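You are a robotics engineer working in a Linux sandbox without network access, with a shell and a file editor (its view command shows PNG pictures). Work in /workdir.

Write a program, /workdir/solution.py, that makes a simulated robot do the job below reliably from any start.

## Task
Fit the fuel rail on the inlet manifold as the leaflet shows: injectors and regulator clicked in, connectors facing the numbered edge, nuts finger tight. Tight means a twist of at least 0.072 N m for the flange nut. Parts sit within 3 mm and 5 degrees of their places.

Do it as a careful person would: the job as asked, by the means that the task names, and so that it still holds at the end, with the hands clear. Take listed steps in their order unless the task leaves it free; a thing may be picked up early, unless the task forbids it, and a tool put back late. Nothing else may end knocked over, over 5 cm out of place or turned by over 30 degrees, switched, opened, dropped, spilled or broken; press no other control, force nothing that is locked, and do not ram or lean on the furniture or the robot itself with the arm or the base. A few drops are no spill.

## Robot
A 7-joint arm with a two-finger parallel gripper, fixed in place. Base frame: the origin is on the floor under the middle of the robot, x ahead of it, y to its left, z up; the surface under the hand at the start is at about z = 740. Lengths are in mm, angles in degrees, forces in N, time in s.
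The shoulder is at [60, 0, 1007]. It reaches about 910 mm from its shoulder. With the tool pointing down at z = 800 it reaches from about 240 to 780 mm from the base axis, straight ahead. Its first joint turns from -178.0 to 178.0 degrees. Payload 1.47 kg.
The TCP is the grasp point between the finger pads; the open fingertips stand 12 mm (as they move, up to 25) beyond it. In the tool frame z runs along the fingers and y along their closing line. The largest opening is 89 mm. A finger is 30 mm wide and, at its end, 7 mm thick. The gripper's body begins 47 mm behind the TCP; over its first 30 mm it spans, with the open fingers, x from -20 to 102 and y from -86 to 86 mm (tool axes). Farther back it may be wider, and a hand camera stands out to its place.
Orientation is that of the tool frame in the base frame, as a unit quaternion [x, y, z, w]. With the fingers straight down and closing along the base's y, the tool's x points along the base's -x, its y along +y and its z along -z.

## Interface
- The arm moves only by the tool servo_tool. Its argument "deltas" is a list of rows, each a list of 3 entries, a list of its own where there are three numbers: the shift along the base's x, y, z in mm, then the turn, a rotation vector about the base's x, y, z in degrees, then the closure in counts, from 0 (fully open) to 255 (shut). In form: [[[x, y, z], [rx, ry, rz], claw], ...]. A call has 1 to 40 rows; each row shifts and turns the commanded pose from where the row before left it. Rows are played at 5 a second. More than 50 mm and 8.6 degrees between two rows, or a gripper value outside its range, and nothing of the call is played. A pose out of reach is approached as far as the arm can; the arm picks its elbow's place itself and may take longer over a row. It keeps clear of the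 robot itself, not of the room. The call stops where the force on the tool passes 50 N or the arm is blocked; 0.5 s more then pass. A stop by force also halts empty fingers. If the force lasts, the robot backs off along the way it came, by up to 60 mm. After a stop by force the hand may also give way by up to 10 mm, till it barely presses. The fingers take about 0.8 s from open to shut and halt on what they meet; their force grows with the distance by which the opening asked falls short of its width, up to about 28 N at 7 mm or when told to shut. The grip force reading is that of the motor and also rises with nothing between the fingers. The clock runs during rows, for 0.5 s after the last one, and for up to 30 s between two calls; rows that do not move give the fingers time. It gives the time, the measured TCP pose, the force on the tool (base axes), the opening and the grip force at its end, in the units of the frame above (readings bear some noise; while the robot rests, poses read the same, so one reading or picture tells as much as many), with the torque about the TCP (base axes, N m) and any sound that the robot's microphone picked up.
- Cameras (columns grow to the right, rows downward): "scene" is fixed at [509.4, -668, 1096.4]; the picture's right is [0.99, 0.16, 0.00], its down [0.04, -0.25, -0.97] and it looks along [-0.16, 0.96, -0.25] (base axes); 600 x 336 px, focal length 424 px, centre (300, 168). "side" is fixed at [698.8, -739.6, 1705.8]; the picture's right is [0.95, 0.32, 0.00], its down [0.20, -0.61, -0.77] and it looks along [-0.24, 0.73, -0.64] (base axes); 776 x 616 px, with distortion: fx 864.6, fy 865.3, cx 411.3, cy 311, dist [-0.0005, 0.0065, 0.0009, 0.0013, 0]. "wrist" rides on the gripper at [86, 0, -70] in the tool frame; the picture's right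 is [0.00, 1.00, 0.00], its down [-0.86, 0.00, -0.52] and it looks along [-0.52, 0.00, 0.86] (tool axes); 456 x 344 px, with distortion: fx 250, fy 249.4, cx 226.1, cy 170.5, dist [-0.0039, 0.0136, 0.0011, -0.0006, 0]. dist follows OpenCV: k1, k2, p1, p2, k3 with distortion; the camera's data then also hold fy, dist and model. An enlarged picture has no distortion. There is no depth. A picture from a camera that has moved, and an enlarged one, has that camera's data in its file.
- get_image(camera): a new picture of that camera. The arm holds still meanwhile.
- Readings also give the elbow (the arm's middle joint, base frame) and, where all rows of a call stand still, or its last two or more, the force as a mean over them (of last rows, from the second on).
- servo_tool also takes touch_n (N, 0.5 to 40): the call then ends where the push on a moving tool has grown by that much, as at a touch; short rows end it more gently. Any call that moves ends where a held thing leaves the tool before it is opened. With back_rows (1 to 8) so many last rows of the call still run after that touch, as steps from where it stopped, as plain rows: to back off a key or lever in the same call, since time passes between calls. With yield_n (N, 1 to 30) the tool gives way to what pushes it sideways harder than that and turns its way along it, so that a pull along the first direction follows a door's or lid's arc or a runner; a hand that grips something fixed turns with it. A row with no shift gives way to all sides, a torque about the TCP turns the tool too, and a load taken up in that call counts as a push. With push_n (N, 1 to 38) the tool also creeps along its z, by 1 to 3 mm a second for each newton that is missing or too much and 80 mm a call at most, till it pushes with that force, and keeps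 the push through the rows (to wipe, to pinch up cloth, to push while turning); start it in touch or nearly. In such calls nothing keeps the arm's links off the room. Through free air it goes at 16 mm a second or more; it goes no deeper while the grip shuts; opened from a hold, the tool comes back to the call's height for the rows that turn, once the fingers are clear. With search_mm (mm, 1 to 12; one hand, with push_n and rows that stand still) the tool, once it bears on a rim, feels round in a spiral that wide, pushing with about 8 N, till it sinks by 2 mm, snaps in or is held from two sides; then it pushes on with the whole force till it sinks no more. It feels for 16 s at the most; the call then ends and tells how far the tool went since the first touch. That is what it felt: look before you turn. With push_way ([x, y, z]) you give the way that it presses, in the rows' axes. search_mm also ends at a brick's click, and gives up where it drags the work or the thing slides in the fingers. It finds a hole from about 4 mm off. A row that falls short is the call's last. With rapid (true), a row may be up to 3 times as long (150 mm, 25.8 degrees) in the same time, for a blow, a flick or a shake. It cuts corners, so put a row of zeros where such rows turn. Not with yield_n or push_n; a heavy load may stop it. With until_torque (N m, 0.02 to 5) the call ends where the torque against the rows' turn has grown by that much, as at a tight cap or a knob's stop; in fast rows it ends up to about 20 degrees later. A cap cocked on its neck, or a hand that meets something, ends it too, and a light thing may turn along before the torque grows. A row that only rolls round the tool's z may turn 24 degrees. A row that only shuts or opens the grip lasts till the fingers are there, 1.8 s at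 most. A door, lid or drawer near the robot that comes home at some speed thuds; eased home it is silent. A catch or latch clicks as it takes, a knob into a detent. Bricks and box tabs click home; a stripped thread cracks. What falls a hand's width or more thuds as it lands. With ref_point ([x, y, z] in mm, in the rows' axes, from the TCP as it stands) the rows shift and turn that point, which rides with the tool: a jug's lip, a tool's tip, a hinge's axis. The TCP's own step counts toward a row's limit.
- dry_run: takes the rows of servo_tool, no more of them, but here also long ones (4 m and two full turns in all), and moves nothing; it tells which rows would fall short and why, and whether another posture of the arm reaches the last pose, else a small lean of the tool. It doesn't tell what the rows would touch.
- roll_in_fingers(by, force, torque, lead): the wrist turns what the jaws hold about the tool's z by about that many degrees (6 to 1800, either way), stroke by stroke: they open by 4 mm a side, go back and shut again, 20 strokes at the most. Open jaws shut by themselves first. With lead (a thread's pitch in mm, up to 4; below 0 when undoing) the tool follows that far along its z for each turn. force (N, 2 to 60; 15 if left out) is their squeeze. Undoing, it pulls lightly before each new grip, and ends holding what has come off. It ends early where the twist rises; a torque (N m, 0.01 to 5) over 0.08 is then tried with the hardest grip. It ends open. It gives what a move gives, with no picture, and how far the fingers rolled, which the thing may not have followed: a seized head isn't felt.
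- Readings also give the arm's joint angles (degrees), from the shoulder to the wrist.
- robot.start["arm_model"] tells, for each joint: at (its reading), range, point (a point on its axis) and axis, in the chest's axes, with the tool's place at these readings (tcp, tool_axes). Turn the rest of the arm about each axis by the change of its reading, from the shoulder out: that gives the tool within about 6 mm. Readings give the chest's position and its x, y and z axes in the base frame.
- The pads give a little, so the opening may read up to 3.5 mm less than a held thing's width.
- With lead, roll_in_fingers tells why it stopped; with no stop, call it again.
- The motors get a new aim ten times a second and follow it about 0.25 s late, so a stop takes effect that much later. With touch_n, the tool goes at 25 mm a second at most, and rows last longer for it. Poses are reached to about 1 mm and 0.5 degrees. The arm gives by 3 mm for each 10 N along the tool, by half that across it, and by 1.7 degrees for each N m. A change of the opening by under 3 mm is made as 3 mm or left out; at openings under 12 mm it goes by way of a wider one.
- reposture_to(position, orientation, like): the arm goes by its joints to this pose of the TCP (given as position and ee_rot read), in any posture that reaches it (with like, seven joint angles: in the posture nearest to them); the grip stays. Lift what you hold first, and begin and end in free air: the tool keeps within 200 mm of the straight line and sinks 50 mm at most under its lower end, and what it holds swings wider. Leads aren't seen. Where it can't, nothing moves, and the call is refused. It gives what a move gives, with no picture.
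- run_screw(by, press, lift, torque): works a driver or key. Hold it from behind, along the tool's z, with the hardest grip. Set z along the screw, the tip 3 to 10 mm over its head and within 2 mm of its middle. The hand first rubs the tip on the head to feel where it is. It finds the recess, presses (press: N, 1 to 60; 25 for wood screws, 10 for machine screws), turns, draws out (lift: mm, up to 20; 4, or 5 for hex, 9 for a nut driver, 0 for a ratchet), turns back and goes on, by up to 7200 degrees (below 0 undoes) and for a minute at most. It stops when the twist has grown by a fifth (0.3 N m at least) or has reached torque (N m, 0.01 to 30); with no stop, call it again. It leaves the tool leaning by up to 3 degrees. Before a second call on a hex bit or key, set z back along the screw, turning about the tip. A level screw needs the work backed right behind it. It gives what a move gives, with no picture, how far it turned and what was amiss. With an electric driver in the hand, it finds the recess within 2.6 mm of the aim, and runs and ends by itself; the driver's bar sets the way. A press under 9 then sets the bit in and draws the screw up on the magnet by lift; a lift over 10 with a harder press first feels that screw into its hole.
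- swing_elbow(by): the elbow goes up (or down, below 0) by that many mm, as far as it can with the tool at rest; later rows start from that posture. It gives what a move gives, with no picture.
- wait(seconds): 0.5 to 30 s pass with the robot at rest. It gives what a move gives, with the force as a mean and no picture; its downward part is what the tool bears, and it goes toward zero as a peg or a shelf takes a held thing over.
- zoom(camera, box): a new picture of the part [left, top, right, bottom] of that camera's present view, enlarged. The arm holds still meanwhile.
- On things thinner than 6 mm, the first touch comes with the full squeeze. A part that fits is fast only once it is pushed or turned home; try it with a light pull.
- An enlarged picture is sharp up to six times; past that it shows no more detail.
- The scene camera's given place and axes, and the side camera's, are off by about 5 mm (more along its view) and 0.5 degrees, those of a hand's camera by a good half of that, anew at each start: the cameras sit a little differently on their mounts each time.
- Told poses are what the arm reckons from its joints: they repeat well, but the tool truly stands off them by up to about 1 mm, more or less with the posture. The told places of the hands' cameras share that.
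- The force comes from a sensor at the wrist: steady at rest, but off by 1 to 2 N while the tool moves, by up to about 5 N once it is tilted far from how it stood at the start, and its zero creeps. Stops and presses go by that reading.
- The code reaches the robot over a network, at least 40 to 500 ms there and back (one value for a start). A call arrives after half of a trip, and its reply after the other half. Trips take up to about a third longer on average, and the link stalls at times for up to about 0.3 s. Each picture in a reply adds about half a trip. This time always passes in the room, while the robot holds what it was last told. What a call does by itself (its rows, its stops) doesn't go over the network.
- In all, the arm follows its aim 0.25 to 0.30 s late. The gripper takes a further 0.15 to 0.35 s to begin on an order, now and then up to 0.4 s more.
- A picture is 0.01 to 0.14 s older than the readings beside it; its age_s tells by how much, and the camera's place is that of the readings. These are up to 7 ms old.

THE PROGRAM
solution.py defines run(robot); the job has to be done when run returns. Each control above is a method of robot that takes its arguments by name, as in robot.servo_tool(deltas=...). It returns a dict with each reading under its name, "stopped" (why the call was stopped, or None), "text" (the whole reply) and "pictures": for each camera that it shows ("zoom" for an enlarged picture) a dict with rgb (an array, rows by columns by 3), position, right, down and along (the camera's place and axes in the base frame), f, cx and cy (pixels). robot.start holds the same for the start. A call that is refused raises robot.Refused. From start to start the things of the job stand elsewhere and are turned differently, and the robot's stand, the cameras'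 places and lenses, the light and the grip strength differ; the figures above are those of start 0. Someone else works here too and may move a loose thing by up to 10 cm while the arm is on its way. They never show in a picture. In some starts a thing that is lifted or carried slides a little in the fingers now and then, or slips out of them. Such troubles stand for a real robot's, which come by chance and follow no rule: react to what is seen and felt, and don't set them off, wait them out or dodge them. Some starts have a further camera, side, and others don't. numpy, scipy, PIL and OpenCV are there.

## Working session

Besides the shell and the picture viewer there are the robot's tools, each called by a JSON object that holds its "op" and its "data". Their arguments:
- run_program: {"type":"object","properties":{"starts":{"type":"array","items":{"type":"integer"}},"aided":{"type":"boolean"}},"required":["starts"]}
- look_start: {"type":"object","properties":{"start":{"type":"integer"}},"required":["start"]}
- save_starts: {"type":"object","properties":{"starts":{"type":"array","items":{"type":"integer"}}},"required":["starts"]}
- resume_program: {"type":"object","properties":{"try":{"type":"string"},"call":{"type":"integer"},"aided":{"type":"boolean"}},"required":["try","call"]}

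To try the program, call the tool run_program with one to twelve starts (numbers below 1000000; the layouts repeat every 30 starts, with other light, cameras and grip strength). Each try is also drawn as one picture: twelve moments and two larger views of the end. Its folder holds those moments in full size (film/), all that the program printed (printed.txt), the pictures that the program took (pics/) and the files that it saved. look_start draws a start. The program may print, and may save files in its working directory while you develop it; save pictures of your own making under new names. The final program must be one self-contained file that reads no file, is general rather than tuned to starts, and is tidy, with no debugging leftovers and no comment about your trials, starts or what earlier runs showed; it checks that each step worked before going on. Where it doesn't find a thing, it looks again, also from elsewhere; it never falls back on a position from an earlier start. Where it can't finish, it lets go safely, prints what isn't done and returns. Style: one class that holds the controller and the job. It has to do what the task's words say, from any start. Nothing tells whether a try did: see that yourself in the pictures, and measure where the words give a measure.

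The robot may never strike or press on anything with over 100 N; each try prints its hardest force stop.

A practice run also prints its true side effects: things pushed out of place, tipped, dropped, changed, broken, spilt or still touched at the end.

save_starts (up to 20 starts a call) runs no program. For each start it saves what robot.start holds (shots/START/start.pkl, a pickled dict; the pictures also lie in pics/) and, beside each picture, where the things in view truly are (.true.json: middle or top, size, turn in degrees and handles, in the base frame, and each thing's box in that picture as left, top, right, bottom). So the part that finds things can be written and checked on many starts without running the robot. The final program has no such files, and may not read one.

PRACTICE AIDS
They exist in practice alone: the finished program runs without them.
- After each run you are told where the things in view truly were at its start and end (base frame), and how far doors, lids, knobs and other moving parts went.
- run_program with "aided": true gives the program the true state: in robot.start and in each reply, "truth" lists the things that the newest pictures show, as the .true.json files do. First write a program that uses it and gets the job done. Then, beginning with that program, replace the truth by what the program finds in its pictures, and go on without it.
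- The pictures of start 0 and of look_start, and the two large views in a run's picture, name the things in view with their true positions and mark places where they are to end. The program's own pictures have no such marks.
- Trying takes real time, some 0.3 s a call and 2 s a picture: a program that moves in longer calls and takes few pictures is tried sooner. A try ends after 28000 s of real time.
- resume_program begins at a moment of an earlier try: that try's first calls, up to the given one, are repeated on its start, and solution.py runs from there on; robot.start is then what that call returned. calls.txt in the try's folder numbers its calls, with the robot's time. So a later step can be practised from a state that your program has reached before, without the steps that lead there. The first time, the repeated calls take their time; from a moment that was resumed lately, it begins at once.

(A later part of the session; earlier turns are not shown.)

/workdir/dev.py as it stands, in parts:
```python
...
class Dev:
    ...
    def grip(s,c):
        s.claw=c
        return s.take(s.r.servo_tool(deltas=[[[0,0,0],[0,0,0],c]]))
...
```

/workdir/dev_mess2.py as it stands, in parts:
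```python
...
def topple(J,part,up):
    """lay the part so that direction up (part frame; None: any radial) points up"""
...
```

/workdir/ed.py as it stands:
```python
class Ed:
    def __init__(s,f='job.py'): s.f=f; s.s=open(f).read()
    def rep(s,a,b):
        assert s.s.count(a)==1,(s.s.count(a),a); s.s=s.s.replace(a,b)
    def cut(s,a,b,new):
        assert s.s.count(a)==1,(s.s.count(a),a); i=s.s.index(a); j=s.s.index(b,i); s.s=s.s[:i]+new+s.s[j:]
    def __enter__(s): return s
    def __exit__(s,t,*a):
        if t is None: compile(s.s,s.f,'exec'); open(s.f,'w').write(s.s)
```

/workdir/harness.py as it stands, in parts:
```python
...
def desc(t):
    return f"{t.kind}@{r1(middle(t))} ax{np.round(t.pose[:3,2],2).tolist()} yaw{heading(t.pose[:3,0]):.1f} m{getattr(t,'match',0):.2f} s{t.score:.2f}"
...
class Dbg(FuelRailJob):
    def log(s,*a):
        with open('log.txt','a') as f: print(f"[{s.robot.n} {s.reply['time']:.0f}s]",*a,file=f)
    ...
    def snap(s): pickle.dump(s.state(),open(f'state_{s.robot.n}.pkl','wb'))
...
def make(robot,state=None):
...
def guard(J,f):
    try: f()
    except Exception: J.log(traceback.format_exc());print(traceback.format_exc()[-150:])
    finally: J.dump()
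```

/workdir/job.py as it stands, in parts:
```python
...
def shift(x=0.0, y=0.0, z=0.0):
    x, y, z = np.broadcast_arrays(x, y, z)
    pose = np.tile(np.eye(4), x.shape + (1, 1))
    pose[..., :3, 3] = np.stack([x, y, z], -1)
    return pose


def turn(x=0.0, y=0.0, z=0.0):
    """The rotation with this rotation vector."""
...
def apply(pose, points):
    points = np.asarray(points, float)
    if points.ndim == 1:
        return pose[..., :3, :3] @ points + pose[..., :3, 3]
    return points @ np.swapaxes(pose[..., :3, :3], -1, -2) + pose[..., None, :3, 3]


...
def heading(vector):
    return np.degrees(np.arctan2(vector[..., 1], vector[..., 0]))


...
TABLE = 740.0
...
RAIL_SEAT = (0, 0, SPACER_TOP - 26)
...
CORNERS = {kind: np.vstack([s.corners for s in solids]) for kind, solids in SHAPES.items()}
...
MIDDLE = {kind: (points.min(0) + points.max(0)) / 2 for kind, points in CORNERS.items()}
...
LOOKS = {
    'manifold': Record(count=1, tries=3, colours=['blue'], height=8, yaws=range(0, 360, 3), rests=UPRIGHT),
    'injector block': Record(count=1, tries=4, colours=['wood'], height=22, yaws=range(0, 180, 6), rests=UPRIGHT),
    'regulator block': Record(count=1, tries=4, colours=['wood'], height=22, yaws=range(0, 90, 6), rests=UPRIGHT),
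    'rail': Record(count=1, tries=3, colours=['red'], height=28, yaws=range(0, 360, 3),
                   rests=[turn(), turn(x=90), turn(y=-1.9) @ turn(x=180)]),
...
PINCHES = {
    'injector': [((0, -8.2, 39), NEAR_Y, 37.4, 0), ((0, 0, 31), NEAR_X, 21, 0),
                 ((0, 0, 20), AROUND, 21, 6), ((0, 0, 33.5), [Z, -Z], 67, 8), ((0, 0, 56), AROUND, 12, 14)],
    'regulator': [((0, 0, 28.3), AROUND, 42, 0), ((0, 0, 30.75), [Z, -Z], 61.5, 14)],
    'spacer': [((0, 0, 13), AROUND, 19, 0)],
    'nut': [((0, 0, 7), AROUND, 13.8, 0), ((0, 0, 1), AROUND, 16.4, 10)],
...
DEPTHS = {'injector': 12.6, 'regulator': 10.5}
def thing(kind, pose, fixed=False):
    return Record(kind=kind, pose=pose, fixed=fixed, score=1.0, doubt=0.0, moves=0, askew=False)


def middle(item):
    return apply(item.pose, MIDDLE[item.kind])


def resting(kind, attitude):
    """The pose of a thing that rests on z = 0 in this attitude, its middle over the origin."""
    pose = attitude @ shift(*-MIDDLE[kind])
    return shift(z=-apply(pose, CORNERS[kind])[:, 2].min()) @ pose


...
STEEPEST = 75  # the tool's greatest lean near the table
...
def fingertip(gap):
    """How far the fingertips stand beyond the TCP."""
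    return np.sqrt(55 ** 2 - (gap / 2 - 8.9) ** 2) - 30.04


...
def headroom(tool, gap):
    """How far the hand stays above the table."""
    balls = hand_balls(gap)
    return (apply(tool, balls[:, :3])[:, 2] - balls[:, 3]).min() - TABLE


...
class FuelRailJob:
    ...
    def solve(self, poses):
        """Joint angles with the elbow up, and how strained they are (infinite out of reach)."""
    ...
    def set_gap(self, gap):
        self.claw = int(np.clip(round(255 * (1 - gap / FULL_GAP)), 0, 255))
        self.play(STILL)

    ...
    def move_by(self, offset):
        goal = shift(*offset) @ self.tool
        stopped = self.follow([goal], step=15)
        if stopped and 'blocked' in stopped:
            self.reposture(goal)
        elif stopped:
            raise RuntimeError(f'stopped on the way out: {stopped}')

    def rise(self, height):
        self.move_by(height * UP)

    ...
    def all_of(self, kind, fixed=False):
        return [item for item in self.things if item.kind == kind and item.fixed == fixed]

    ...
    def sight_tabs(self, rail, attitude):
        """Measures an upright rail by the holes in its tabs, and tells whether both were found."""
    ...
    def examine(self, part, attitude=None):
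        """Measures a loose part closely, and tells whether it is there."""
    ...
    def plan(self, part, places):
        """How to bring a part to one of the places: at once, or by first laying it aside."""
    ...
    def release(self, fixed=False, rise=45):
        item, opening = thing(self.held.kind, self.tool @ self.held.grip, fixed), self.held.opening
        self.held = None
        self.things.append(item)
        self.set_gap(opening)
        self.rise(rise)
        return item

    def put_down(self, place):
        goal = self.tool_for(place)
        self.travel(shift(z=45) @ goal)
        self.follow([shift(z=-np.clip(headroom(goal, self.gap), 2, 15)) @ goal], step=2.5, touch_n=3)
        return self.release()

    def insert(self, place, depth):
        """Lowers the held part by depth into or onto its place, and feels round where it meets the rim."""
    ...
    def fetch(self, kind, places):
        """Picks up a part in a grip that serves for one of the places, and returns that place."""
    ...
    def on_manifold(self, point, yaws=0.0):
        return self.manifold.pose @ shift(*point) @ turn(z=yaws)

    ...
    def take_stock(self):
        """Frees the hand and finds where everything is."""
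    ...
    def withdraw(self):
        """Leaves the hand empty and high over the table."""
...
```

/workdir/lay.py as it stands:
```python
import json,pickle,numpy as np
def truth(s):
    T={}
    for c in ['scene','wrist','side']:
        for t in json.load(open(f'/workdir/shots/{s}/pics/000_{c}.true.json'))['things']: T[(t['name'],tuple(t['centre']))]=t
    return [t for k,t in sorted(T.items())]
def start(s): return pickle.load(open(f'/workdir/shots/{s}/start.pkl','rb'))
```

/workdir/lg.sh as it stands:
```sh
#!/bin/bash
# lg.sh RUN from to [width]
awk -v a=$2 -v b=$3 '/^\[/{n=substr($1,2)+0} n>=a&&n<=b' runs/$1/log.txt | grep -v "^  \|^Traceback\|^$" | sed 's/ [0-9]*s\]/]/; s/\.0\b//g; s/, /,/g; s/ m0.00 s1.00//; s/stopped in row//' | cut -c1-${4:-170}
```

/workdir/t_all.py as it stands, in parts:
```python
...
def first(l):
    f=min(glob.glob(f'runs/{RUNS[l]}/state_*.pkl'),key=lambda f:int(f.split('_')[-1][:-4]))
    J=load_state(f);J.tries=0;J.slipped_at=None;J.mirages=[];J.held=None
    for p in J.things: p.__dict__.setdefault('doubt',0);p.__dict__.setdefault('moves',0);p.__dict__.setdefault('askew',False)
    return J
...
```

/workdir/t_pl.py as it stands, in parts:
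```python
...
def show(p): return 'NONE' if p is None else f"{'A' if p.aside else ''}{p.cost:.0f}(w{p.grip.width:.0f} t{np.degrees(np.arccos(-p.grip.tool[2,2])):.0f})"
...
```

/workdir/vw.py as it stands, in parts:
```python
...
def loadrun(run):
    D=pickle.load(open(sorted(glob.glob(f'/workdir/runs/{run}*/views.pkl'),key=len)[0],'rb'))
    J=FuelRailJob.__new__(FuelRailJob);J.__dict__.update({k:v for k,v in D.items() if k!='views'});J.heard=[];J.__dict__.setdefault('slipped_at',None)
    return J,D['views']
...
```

```bash
cd /workdir; cat > /tmp/e.py <<'E'
from ed import Ed
with Ed() as e:
    e.cut("    'rail': [((x, 0, 22), [way, -way]","# The holes of the injector block","""    'rail': [((x, 0, 22), [Y, -Y], 22, abs(x) / 6) for x in (0, -20, 20, -45, 45)]
            + [((0, 0, 13), [Y, -Y], 22, 4), ((0, 10, 22), [Z, -Z], 20, 0)]}

""")
    e.rep("rests=[turn(), turn(x=90), turn(y=-1.9) @ turn(x=180)]),","rests=[turn(), turn(x=-38), turn(x=90), turn(y=-1.9) @ turn(x=180)]),")
    e.rep("""            lean = min(np.degrees(np.arccos(np.clip(-up[2], -1, 1))), STEEPEST)
""","""            lean = min(np.degrees(np.arccos(np.clip(-up[2], -1, 1))), 66 if part.kind == 'rail' else STEEPEST)
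""")
    e.rep("options.append((grip.cost + fall / 2, grip, attitude, hold))","options.append((grip.cost + fall * (2 if part.kind == 'rail' else 0.5), grip, attitude, hold))")
    e.cut("    def release(self, fixed=False, rise=45):","    def put_down(",'''    def release(self, fixed=False):
        """Lets go and leaves upward; if one finger lies under the part, first back along the fingers."""
        held, self.held = self.held, None
        item = thing(held.kind, self.tool @ held.grip, fixed)
        self.things.append(item)
        if abs(self.tool[2, 1]) > 0.75:
            self.set_gap(held.width + 7)
            self.move_by(-45 * self.tool[:3, 2])
        else:
            self.set_gap(held.opening)
        self.rise(45)
        return item

''')
    e.rep("        elif self.sight_tabs(part, attitude):","        elif not self.tries and not part.moves and self.sight_tabs(part, attitude):")
    e.rep("        if rail.pose[2, 2] < 0.9:\n            return False","        if rail.pose[2, 2] < 0.98:\n            return False")
    e.cut("        if kind in ('injector', 'regulator'):\n            return (10, 10, 3","    def outline_bench","""        if kind in PINCHES and half < 300:
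            return (10, 10, 3, 20, 20, 20)
        return (10, 10, 0.5, 3, 3, 20) if kind in DEPTHS else (20, 20, 0.05, 0.01, 0.01, 10)

""")
E
PYTHONPATH=. python3 /tmp/e.py; grep -n "release(" job.py; cat > t_c.py <<'E'
from t_d import *
for l in (17,13,7):
  J=first(l);p,=J.all_of('rail');c=middle(p);y=heading(p.pose[:3,0])
  for r in LOOKS['rail'].rests[1:]:
    p.pose=shift(*c[:2],TABLE)@turn(z=y)@resting('rail',r);t0=time.time()
    pl=J.plan(p,J.on_manifold(RAIL_SEAT)[None])
    if pl:
        hold=inv(pl.grip.tool)@p.pose;goal=pl.place@inv(hold);hov=apply(pl.place,CORNERS['rail'])[:,2].min()-TABLE
        print(l,show(pl),pl.grip.gap,'tip',r1(apply(inv(hold),(0,0,fingertip(pl.grip.width)))),'hover',r1(hov),'left',r1(hov-np.clip(headroom(goal,pl.grip.width),2,15)),'tilt',r1(np.degrees(np.arccos(pl.place[2,2]))),r1(time.time()-t0))
    else: print(l,None)
E
python3 t_c.py
```

```text
1345:    def release(self, fixed=False):
1362:        return self.release()
1476:        part = self.release(fixed=True)
1496:        self.release(fixed=True)
1575:            self.release(fixed=True)
1607:            self.release(fixed=True)
1644:            self.release(fixed=True)
17 A51(w22 t47) 36 tip [8.8, 0.0, 16.7] hover 0.0 left -10.0 tilt nan 5.2
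17 A52(w20 t30) 34 tip [4.5, 2.2, 22.0] hover 0.0 left -15.0 tilt 24.0 0.7
17 A53(w22 t30) 36 tip [4.2, -0.0, 29.9] hover 0.0 left -15.0 tilt 111.0 3.1
13 11(w22 t38) 36 tip [0.0, 0.0, 13.0] hover 87.9 left 72.9 tilt 0.0 0.5
13 A54(w20 t30) 34 tip [-4.5, 2.2, 22.0] hover 0.0 left -15.0 tilt 24.0 0.6
13 A54(w22 t22) 36 tip [-3.6, -0.0, 30.2] hover 0.0 left -11.4 tilt 111.8 3.2
7 23(w22 t38) 36 tip [-45.0, -0.0, 13.0] hover 87.9 left 72.9 tilt 0.0 0.1
7 A52(w20 t30) 34 tip [-4.5, 2.2, 22.0] hover 0.0 left -15.0 tilt 24.0 0.7
7 A53(w22 t30) 36 tip [4.2, -0.0, 29.9] hover 0.0 left -15.0 tilt 111.0 3.6/workdir/t_c.py:9: RuntimeWarning: invalid value encountered in arccos
  print(l,show(pl),pl.grip.gap,'tip',r1(apply(inv(hold),(0,0,fingertip(pl.grip.width)))),'hover',r1(hov),'left',r1(hov-np.clip(headroom(goal,pl.grip.width),2,15)),'tilt',r1(np.degrees(np.arccos(pl.place[2,2]))),r1(time.time()-t0))
```

```bash
cd /workdir; cat > /tmp/e.py <<'E'
from ed import Ed
with Ed() as e:
    e.cut("            fall = max(0, -headroom(shift(z=TABLE) @ resting","        for cost, grip, attitude, hold in sorted(options","""            rest = resting(part.kind, attitude)
            fall = apply(rest, MIDDLE[part.kind])[2] + max(0, -headroom(shift(z=TABLE) @ rest @ inv(hold), grip.gap))
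            options.append((grip.cost + (fall - 10) * (2 if part.kind == 'rail' else 0.5), grip, attitude, hold))
""")
E
PYTHONPATH=. python3 /tmp/e.py; python3 t_c.py 2>&1 | cut -c1-150
```

```text
/workdir/t_c.py:9: RuntimeWarning: invalid value encountered in arccos
  print(l,show(pl),pl.grip.gap,'tip',r1(apply(inv(hold),(0,0,fingertip(pl.grip.width)))),'hover',r1(hov),'left',r1(hov-np.clip(headroom(goal,pl.grip.w
17 A57(w22 t47) 36 tip [8.8, 0.0, 16.7] hover 0.0 left -10.0 tilt nan 5.2
17 A69(w20 t7) 34 tip [-0.7, 4.0, 22.0] hover 3.0 left -3.8 tilt 24.0 0.6
17 A71(w22 t7) 36 tip [-0.9, 0.0, 18.9] hover 9.6 left 2.7 tilt 113.7 3.0
13 11(w22 t38) 36 tip [0.0, 0.0, 13.0] hover 87.9 left 72.9 tilt 0.0 0.4
13 A67(w20 t7) 34 tip [-0.7, 4.0, 22.0] hover 3.0 left -3.8 tilt 24.0 0.7
13 A69(w22 t7) 36 tip [-0.9, -0.0, 18.9] hover 9.6 left 2.7 tilt 113.7 3.1
7 23(w22 t38) 36 tip [-45.0, -0.0, 13.0] hover 87.9 left 72.9 tilt 0.0 0.1
7 A68(w20 t7) 34 tip [-0.7, 4.0, 22.0] hover 3.0 left -3.8 tilt 24.0 0.7
7 A70(w22 t7) 36 tip [-0.9, -0.0, 18.9] hover 9.6 left 2.7 tilt 113.7 3.4
```

```bash
cd /workdir; cat > dev_rail.py <<'E'
import sys; sys.path.insert(0,'/workdir')
from dev_mess2 import *
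def run(robot):
    J=make(robot);s=int(os.getcwd().split('start')[-1])
    def go():
        J.take_stock()
        for up in (Y,-Z)[:1+s%2]:
            rail,=J.all_of('rail');assert J.examine(rail);topple(J,rail,up).moves=1
        J.snap()
        seat=J.on_manifold(RAIL_SEAT)
        for J.tries in (0,1):
            try:
                if J.tries: J.take_stock()
                J.fetch('rail',seat[None]);J.log('HELD',desc(thing('rail',J.tool@J.held.grip)));print('held');break
            except RuntimeError as e: print(e);J.log(e)
        J.withdraw()
    guard(J,go)
E
cp dev_rail.py solution.py
```

```text
(no output)
```

{"op": "run_program", "data": {"starts": [67,72,73,77], "aided": true}}

```text
start 67: the program ran to its end; ended at 196 s after 80 calls; force stops 0; side effects: none; picture: runs/031_start67/film.png
truly, at the start (base frame, mm): fuel rail middle [457.0, -62.0, 762.0], turned -100.0 degrees; rail spacer middle [672.0, -292.0, 750.0], turned 34.0 degrees; rail spacer middle [668.0, -240.0, 750.0], turned -82.0 degrees; fuel injector middle [622.0, 238.0, 750.0], turned 57.0 degrees; fuel injector middle [363.0, 204.0, 750.0], turned 89.0 degrees; fuel injector middle [386.0, 352.0, 750.0], turned -111.0 degrees; fuel injector middle [635.0, 185.0, 750.0], turned 16.0 degrees; pressure regulator middle [476.0, -325.0, 761.0], turned 28.0 degrees; flange nut middle [435.0, -331.0, 745.0], turned -166.0 degrees; flange nut middle [551.0, -453.0, 745.0], turned -37.0 degrees; injector block middle [500.0, 290.0, 751.0], turned -90.0 degrees
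truly, at the end (base frame, mm): fuel rail middle [350.0, -142.0, 767.0], turned -79.0 degrees; rail spacer middle [672.0, -292.0, 750.0], turned 34.0 degrees; rail spacer middle [668.0, -240.0, 750.0], turned -82.0 degrees; fuel injector middle [622.0, 238.0, 750.0], turned 57.0 degrees; fuel injector middle [363.0, 204.0, 750.0], turned 89.0 degrees; fuel injector middle [386.0, 352.0, 750.0], turned -111.0 degrees; fuel injector middle [635.0, 185.0, 750.0], turned 16.0 degrees; pressure regulator middle [700.0, -487.0, 760.0], turned -122.0 degrees; flange nut middle [421.0, -317.0, 745.0], turned 147.0 degrees; flange nut middle [562.0, -463.0, 745.0], turned -75.0 degrees; regulator block middle [600.0, -380.0, 751.0], turned -90.0 degrees
no clear way for the hand
no clear way for the hand
73 The hand is not clear yet: no clear way for ; real 124 calls 80 pics 20 cpu 34

start 72: the program ran to its end; ended at 249 s after 111 calls; force stops 0; side effects: none; picture: runs/031_start72/film.png
truly, at the start (base frame, mm): fuel rail middle [352.0, -33.0, 762.0], turned -89.0 degrees; rail spacer middle [286.0, -239.0, 750.0], turned 129.0 degrees; rail spacer middle [419.0, -111.0, 750.0], turned 43.0 degrees; fuel injector middle [380.0, 8.0, 750.0], turned -6.0 degrees; fuel injector middle [259.0, 108.0, 750.0], turned 118.0 degrees; fuel injector middle [366.0, 370.0, 750.0], turned -21.0 degrees; fuel injector middle [500.0, 411.0, 750.0], turned -7.0 degrees; pressure regulator middle [442.0, -335.0, 761.0], turned -124.0 degrees; flange nut middle [313.0, -348.0, 745.0], turned 156.0 degrees; flange nut middle [577.0, -419.0, 745.0], turned -69.0 degrees; regulator block middle [526.0, -333.0, 751.0], turned -66.0 degrees
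truly, at the end (base frame, mm): fuel rail middle [378.0, -350.0, 762.0], turned -95.0 degrees; rail spacer middle [330.0, -188.0, 749.0], turned 75.0 degrees; rail spacer middle [419.0, -111.0, 750.0], turned 43.0 degrees; fuel injector middle [380.0, 8.0, 750.0], turned -6.0 degrees; fuel injector middle [259.0, 108.0, 750.0], turned 118.0 degrees; fuel injector middle [366.0, 370.0, 750.0], turned -21.0 degrees; fuel injector middle [500.0, 411.0, 750.0], turned -7.0 degrees; pressure regulator middle [442.0, -335.0, 761.0], turned -124.0 degrees; flange nut middle [313.0, -348.0, 745.0], turned 156.0 degrees; flange nut middle [577.0, -419.0, 745.0], turned -69.0 degrees; regulator block middle [526.0, -333.0, 751.0], turned -66.0 degrees
the rail is not where it was seen
held
real 148 calls 111 pics 34 cpu 42

start 73: the program ran to its end; ended at 143 s after 61 calls; force stops 0; side effects: none; picture: runs/031_start73/film.png
truly, at the start (base frame, mm): fuel rail middle [379.0, 193.0, 762.0], turned -46.0 degrees; rail spacer middle [638.0, 6.0, 750.0], turned 32.0 degrees; rail spacer middle [850.0, 128.0, 750.0], turned -50.0 degrees; fuel injector middle [332.0, 671.0, 750.0], turned 179.0 degrees; fuel injector middle [217.0, 686.0, 750.0], turned 137.0 degrees; fuel injector middle [309.0, 393.0, 761.0], turned -82.0 degrees; fuel injector middle [503.0, 465.0, 750.0], turned -18.0 degrees; pressure regulator middle [465.0, 175.0, 760.0], turned -31.0 degrees; flange nut middle [562.0, 6.0, 745.0], turned 86.0 degrees; flange nut middle [496.0, -4.0, 745.0], turned 172.0 degrees
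truly, at the end (base frame, mm): fuel rail middle [233.0, 396.0, 762.0], turned 121.0 degrees; rail spacer middle [638.0, 6.0, 750.0], turned 32.0 degrees; rail spacer middle [850.0, 128.0, 750.0], turned -50.0 degrees; fuel injector middle [332.0, 671.0, 750.0], turned 179.0 degrees; fuel injector middle [217.0, 686.0, 750.0], turned 137.0 degrees; fuel injector middle [309.0, 393.0, 761.0], turned -82.0 degrees; fuel injector middle [503.0, 465.0, 750.0], turned -18.0 degrees; pressure regulator middle [465.0, 175.0, 760.0], turned -31.0 degrees; flange nut middle [562.0, 6.0, 745.0], turned 86.0 degrees; flange nut middle [496.0, -4.0, 745.0], turned 172.0 degrees; injector block middle [277.0, 610.0, 751.0], turned -50.0 degrees
8, in go
    rail,=J.all_of('rail');assert J.examine(rail);topple(J,rail,up).moves=1
                                  ~~~~~~~~~^^^^^^
AssertionError

real 97 calls 61 pics 21 cpu 27

start 77: the program ran to its end; ended at 147 s after 59 calls; force stops 0; side effects: none; picture: runs/031_start77/film.png
truly, at the start (base frame, mm): fuel rail middle [315.0, -144.0, 762.0], turned 78.0 degrees; rail spacer middle [300.0, -398.0, 750.0], turned -39.0 degrees; rail spacer middle [420.0, -234.0, 750.0], turned 154.0 degrees; fuel injector middle [400.0, 315.0, 750.0], turned -115.0 degrees; fuel injector middle [552.0, 362.0, 750.0], turned 44.0 degrees; fuel injector middle [563.0, 261.0, 750.0], turned 170.0 degrees; fuel injector middle [319.0, 203.0, 750.0], turned 119.0 degrees; pressure regulator middle [446.0, -392.0, 761.0], turned 88.0 degrees; flange nut middle [628.0, -380.0, 745.0], turned 80.0 degrees; flange nut middle [605.0, -323.0, 745.0], turned -142.0 degrees; injector block middle [476.0, 243.0, 751.0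], turned -91.0 degrees
truly, at the end (base frame, mm): fuel rail middle [353.0, -458.0, 762.0], turned -38.0 degrees; rail spacer middle [300.0, -398.0, 750.0], turned -39.0 degrees; rail spacer middle [420.0, -234.0, 750.0], turned 154.0 degrees; fuel injector middle [400.0, 315.0, 750.0], turned -115.0 degrees; fuel injector middle [552.0, 362.0, 750.0], turned 44.0 degrees; fuel injector middle [563.0, 261.0, 750.0], turned 170.0 degrees; fuel injector middle [319.0, 203.0, 750.0], turned 119.0 degrees; pressure regulator middle [446.0, -392.0, 761.0], turned 88.0 degrees; flange nut middle [628.0, -380.0, 745.0], turned 80.0 degrees; flange nut middle [605.0, -323.0, 745.0], turned -142.0 degrees; regulator block middle [501.0, -431.0, 751.0], turned -112.0 degrees
8, in go
    rail,=J.all_of('rail');assert J.examine(rail);topple(J,rail,up).moves=1
                                  ~~~~~~~~~^^^^^^
AssertionError

real 98 calls 59 pics 21 cpu 27
```

```bash
cd /workdir; for r in 67 72 73 77; do echo == $r; ./lg.sh 031_start$r 30 400 130| grep -v "survey\|Traceback\|plan\|topple"; done
```

```text
== 67
[36] examine True rail@[442.2,-57.9,761.8] ax[0,0,1] yaw-100.1 m0.79 s0.84 T[-1,-1.3,0.2] y-100 t0
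[41] take rail gap 22.8 w 22 cost 3 z [0.09,0.49,-0.87] err [-0.3,0.1,-0.3]
[47] put_down [0.2,0.4,-8.5]
[56] examine True rail@[366.2,-324.7,763.8] ax[0.57,0.3,0.77] yaw-62.2 T[0.9,-1,0.5] y-62 t38
[62] take rail gap 22.8 w 22 cost 24.8 z [-0.01,-0.87,-0.49] err [0.2,0,0.2]
[67] put_down [0,-0.1,-2.2]
[67] no clear way for the hand
[70] no clear way for the hand
[73] The hand is not clear yet: no clear way for the hand.
[77]    !  thud [] [396.7,-313.3,1084.8] F [0,0.1,-0.1] gap 65.9
== 72
[43] examine True rail@[335.3,-31.2,761.3] ax[0,0,1] yaw-89.2 m0.77 s0.80 T[0.6,-2,0.7] y-89 t0
[48] take rail gap 22.9 w 22 cost 5.2 z [-0.01,0.5,-0.87] err [0.9,-0.6,-0]
[54] put_down [-0.1,-0.1,-7.3]
[64] examine False rail@[362.2,-347,784.7] ax[-0.97,0.01,0.23] yaw-88.9 T[-19.8,29.9,-38.2] y-65 t0
[64] the rail is not where it was seen
[97] examine True rail@[330.3,-320.6,762.6] ax[0,0,1] yaw-64.5 m0.76 s0.81 T[1.2,-1.3,-0.6] y-65 t0
[102] take rail gap 23.1 w 22 cost 7.3 z [-0,0,-1] err [0.1,-0.4,0.5]
[103] HELD rail@[329.8,-320.4,804.5] ax[-0.01,-0,1] yaw-64.2
[109] put_down [0.2,-0.3,0.7]
== 73
[38] examine True rail@[366.8,183.9,761.5] ax[0,0,1] yaw-46.4 m0.75 s0.83 T[0.5,-2,0.5] y-46 t0
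[43] take rail gap 22.8 w 22 cost 2.9 z [-0.34,0.36,-0.87] err [-0.8,-0.5,0.1]
[50] put_down [0.5,0.2,-7.7]
[61] examine False rail@[200.6,353.6,784.2] ax[0.85,0.48,0.22] yaw121.1 T[34.5,45.9,-37.8] y121 t0
AssertionError
== 77
[38] examine True rail@[329.9,-148,761.8] ax[0,0,1] yaw78.2 m0.84 s0.77 T[0.9,0.7,0.2] y78 t0
[43] take rail gap 22.8 w 22 cost 4.4 z [0.1,0.49,-0.87] err [0.3,-0.3,0.8]
[49] put_down [1.1,0.3,-7.4]
[59] examine False rail@[388.6,-478.3,788.6] ax[-0.84,-0.5,0.22] yaw-60.8 T[-39.8,20.3,-42.1] y-38 t0
AssertionError
```

```bash
cd /workdir; ls runs/030_start77/*.pkl runs/030_start73/*.pkl; cat > dev_rail2.py <<'E'
import sys; sys.path.insert(0,'/workdir')
from dev_mess2 import *
import glob
def run(robot):
    s=int(os.getcwd().split('start')[-1]);J=make(robot,glob.glob(f'/workdir/runs/030_start{s}/state_*.pkl')[0].split('runs/')[1])
    def go():
        seat=J.on_manifold(RAIL_SEAT)
        for J.tries in (1,2):
            try:
                if J.tries>1: J.take_stock()
                J.fetch('rail',seat[None]);J.log('HELD',desc(thing('rail',J.tool@J.held.grip)));print('held');break
            except RuntimeError as e: print(e);J.log(e)
        J.withdraw()
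    guard(J,go)
E
cp dev_rail2.py solution.py
```

```text
runs/030_start73/state_105.pkl
runs/030_start73/views.pkl
runs/030_start77/state_104.pkl
runs/030_start77/views.pkl
```

{"op": "resume_program", "data": {"try": "030_start77", "call": 104, "aided": true}}

```text
start 77: the program ran to its end; ended at 438 s after 90 calls; force stops 1, the hardest at 50 N; side effects: none; picture: runs/032_start77/film.png
truly, at the start (base frame, mm): fuel rail middle [315.0, -144.0, 762.0], turned 78.0 degrees; rail spacer middle [300.0, -398.0, 750.0], turned -39.0 degrees; rail spacer middle [420.0, -234.0, 750.0], turned 154.0 degrees; fuel injector middle [400.0, 315.0, 750.0], turned -115.0 degrees; fuel injector middle [552.0, 362.0, 750.0], turned 44.0 degrees; fuel injector middle [563.0, 261.0, 750.0], turned 170.0 degrees; fuel injector middle [319.0, 203.0, 750.0], turned 119.0 degrees; pressure regulator middle [446.0, -392.0, 761.0], turned 88.0 degrees; flange nut middle [628.0, -380.0, 745.0], turned 80.0 degrees; flange nut middle [605.0, -323.0, 745.0], turned -142.0 degrees; injector block middle [476.0, 243.0, 751.0], turned -91.0 degrees
truly, at the end (base frame, mm): fuel rail middle [341.0, -352.0, 755.0], turned -89.0 degrees; rail spacer middle [289.0, -409.0, 750.0], turned -34.0 degrees; rail spacer middle [428.0, -235.0, 750.0], turned 158.0 degrees; fuel injector middle [400.0, 315.0, 750.0], turned -115.0 degrees; fuel injector middle [552.0, 362.0, 750.0], turned 44.0 degrees; fuel injector middle [563.0, 261.0, 750.0], turned 170.0 degrees; fuel injector middle [319.0, 203.0, 750.0], turned 119.0 degrees; pressure regulator middle [446.0, -392.0, 761.0], turned 88.0 degrees; flange nut middle [628.0, -380.0, 745.0], turned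 80.0 degrees; flange nut middle [605.0, -323.0, 745.0], turned -142.0 degrees; regulator block middle [501.0, -431.0, 751.0], turned -112.0 degrees
the arm fell short
the arm fell short
186 The hand is not clear yet: stopped on way: s; real 122 calls 194 pics 19 cpu 40
```

```bash
cd /workdir; ./lg.sh 032_start77 30 400 150| grep -v "survey\|Traceback\|topple"
```

```text
[114] examine True rail@[337.8,-267.3,758.5] ax[-0.03,0.02,-1] yaw94.9 m0.78 s0.79 T[-0.8,0.9,-2.9] y95 t178
[114]   plan 70.4 True
[119] take rail gap 23.2 w 22 cost 30.8 z [-0.04,0.12,-0.99] err [0,-0.6,0.3]
[121] the arm fell short
[127] put_down [0,0.4,1]
[154] examine True rail@[365,-445.4,759.5] ax[-0.05,0.02,-1] yaw95 m0.86 s0.85 T[-0,1,-3.8] y95 t178
[154]   plan 68.8 True
[159] take rail gap 23.2 w 22 cost 28.9 z [-0.04,-0,-1] err [0.4,0.3,-0.4]
[165] put_down [0.1,-0.4,-5.5]
[175] examine True rail@[378,-349.6,759] ax[0.14,0.03,-0.99] yaw90.4 T[0.1,1.5,-1.3] y90 t169
[175]   plan 70.7 True
[180] take rail gap 23.2 w 22 cost 31.3 z [0.14,0.12,-0.98] err [-0.1,0.7,1.1]
[182] the arm fell short
[186]    !  5: the force on the tool passed its limit at  None [] [341.7,-176.2,774.7] F [-0.1,-0.4,-5.4] gap 23.2
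[186] The hand is not clear yet: stopped on the way:  5: the force on the tool passed its limit at 50 N (the readings are from after the stop); the co
[192] put_down [0.3,0.5,-0.2]
```

```bash
cd /workdir; python3 - <<'E'
from t_all import *
J,V=loadrun('032_start77')
for n,r in J.calls:
    if 119<=n<=124 or 159<=n<=165 or 180<=n<=188:
        T=shift(*r['position']);T[:3,:3]=Rotation.from_quat(r['ee_rot']).as_matrix()
        print(n,r['position'],r['contact_force'],r['finger_gap'],np.round(T[:3,2],2),np.round(r['joint angles']),np.round(J.solve(T[None])[0][0]),str(r['stopped'])[:30],[(k[:60],str(v)[:100]) for k,v in r.items() if 'reach' in k])
E
```

```text
119 [337.6, -254.9, 786.9] [-0.2, -0.3, 0.3] 23.2 [-0.05  0.12 -0.99] [-50.   7.   6. 142.   4.  38.  38.] [-44.   7.   0. 142.   5.  39.  37.] None []
120 [338.0, -254.7, 828.9] [-0.3, 0.2, -4.0] 23.2 [-0.05  0.12 -0.99] [-49.   0.   5. 140.   4.  46.  38.] [-44.   0.   0. 140.   5.  46.  38.] None []
121 [331.6, -158.1, 835.5] [0.0, 0.2, -3.9] 23.2 [ 0.9   0.08 -0.42] [-51. -13. -12. 174. 102.  57. -68.] [-59. -13.  -4. 175. 103.  58. -67.] None [('out of reach, approached as far as the arm can', "row 23 (row 23: the arm would meet the robot's body; short by 9.0 mm and 5.0 degrees)")]
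122 [331.7, -158.2, 835.0] [0.0, -0.3, -4.3] 23.2 [ 0.9   0.08 -0.42] [-51. -13. -12. 174. 102.  57. -68.] [-59. -13.  -4. 174. 103.  58. -67.] None []
123 [331.7, -158.2, 835.0] [0.2, -0.2, -4.3] 23.2 [ 0.9   0.08 -0.42] [-51. -13. -12. 174. 102.  57. -68.] [-59. -13.  -4. 174. 103.  58. -67.] None [('out of reach, approached as far as the arm can', "row 1 (row 1: the arm would meet the robot's body; short by 10.0 mm and 0.0 degrees)")]
124 [365.0, -432.4, 832.2] [-0.2, 0.3, -3.8] 23.2 [-0.03  0.12 -0.99] [-59.  25.   4. 105.   1.  56.  29.] [-56.  25.   0. 105.   3.  56.  28.] None []
159 [365.3, -429.8, 787.4] [-0.5, 0.1, -0.5] 23.2 [-0.05 -0.01 -1.  ] [-56.  26.   2. 114.  -5.  42.  35.] [-54.  26.  -0. 114.  -4.  42.  34.] None []
160 [365.0, -429.6, 829.1] [-0.2, 0.0, -4.2] 23.2 [-0.05 -0.01 -1.  ] [-55.  22.   2. 112.  -4.  47.  34.] [-54.  22.  -0. 113.  -4.  47.  34.] None []
161 [332.1, -335.2, 831.2] [-0.2, 0.0, -4.3] 23.2 [ 0.91  0.   -0.41] [-78.  12.   2. 146.  93.  62. -66.] [-76.  12.  -0. 146.  93.  62. -66.] None []
162 [332.6, -335.3, 781.2] [-0.3, -0.3, -4.3] 23.2 [ 0.91  0.   -0.4 ] [-81.  22.   5. 143.  96.  62. -74.] [-77.  22.   0. 143.  96.  63. -73.] None []
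163 [332.8, -335.6, 781.7] [1.1, -1.1, 1.4] 30.4 [ 0.91  0.   -0.4 ] [-81.  22.   5. 143.  96.  62. -74.] [-77.  22.   0. 143.  96.  63. -73.] None []
164 [291.8, -334.9, 798.7] [-0.2, -0.3, -1.0] 30.8 [ 0.91  0.   -0.4 ] [-84.  18.   1. 145.  88.  65. -71.] [-83.  18.  -0. 145.  89.  65. -71.] None []
165 [291.4, -335.3, 844.0] [0.1, -0.4, -1.2] 30.8 [ 0.91  0.   -0.4 ] [-84.   9.   0. 148.  85.  66. -64.] [-83.   9.  -0. 148.  85.  66. -64.] None []
180 [373.9, -335.9, 788.0] [-0.5, 0.1, -0.1] 23.2 [ 0.14  0.13 -0.98] [-73.  17.  23. 130.   7.  35.  32.] [-50.  16.   0. 130.  18.  36.  24.] None []
181 [373.8, -336.1, 829.5] [-0.1, 0.1, -4.3] 23.2 [ 0.14  0.12 -0.98] [-74.  11.  23. 129.   9.  41.  31.] [-51.  11.   0. 129.  16.  42.  27.] None []
182 [328.6, -158.9, 835.9] [-0.3, -0.2, -4.2] 23.2 [ 0.91  0.05 -0.42] [-67. -14.   4. 176. 104.  60. -68.] [-59. -14.  -4. 175. 104.  58. -69.] None [('out of reach, approached as far as the arm can', "row 23 (row 23: the arm would meet the robot's body; short by 6.0 mm and 3.0 degrees)")]
183 [328.9, -159.1, 836.1] [-0.1, -0.4, -4.1] 23.2 [ 0.91  0.06 -0.42] [-67. -14.   4. 176. 104.  60. -68.] [-59. -14.  -4. 175. 104.  59. -69.] None []
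184 [328.9, -159.0, 836.1] [-0.1, -0.4, -4.2] 23.2 [ 0.91  0.05 -0.42] [-67. -14.   4. 176. 104.  60. -68.] [-59. -14.  -4. 175. 104.  58. -69.] None [('out of reach, approached as far as the arm can', "row 1 (row 1: the arm would meet the robot's body; short by 10.0 mm and 0.0 degrees)")]
185 [328.9, -159.0, 836.1] [-0.1, -0.3, -4.1] 23.2 [ 0.91  0.05 -0.42] [-67. -14.   4. 176. 104.  60. -68.] [-59. -14.  -4. 175. 104.  58. -69.] None [('out of reach, approached as far as the arm can', "row 1 (row 1: the arm would meet the robot's body; short by 25.0 mm and 0.0 degrees)")]
186 [341.7, -176.2, 774.7] [-0.1, -0.4, -5.4] 23.2 [ 0.87  0.15 -0.47] [-67.  10.   4. 163. 103.  59. -82.] [-61.   9.  -2. 163. 103.  60. -81.] stopped in row 5: the force on []
187 [342.5, -176.9, 775.8] [-0.3, 0.1, -4.1] 23.2 [ 0.87  0.15 -0.46] [-67.  10.   4. 163. 103.  60. -82.] [-61.  10.  -2. 163. 103.  61. -82.] None []
188 [342.3, -176.2, 805.2] [-0.4, 0.1, -4.4] 23.2 [ 0.87  0.15 -0.46] [-67.   1.   4. 166. 100.  59. -75.] [-61.   1.  -2. 166. 100.  59. -75.] None []
```

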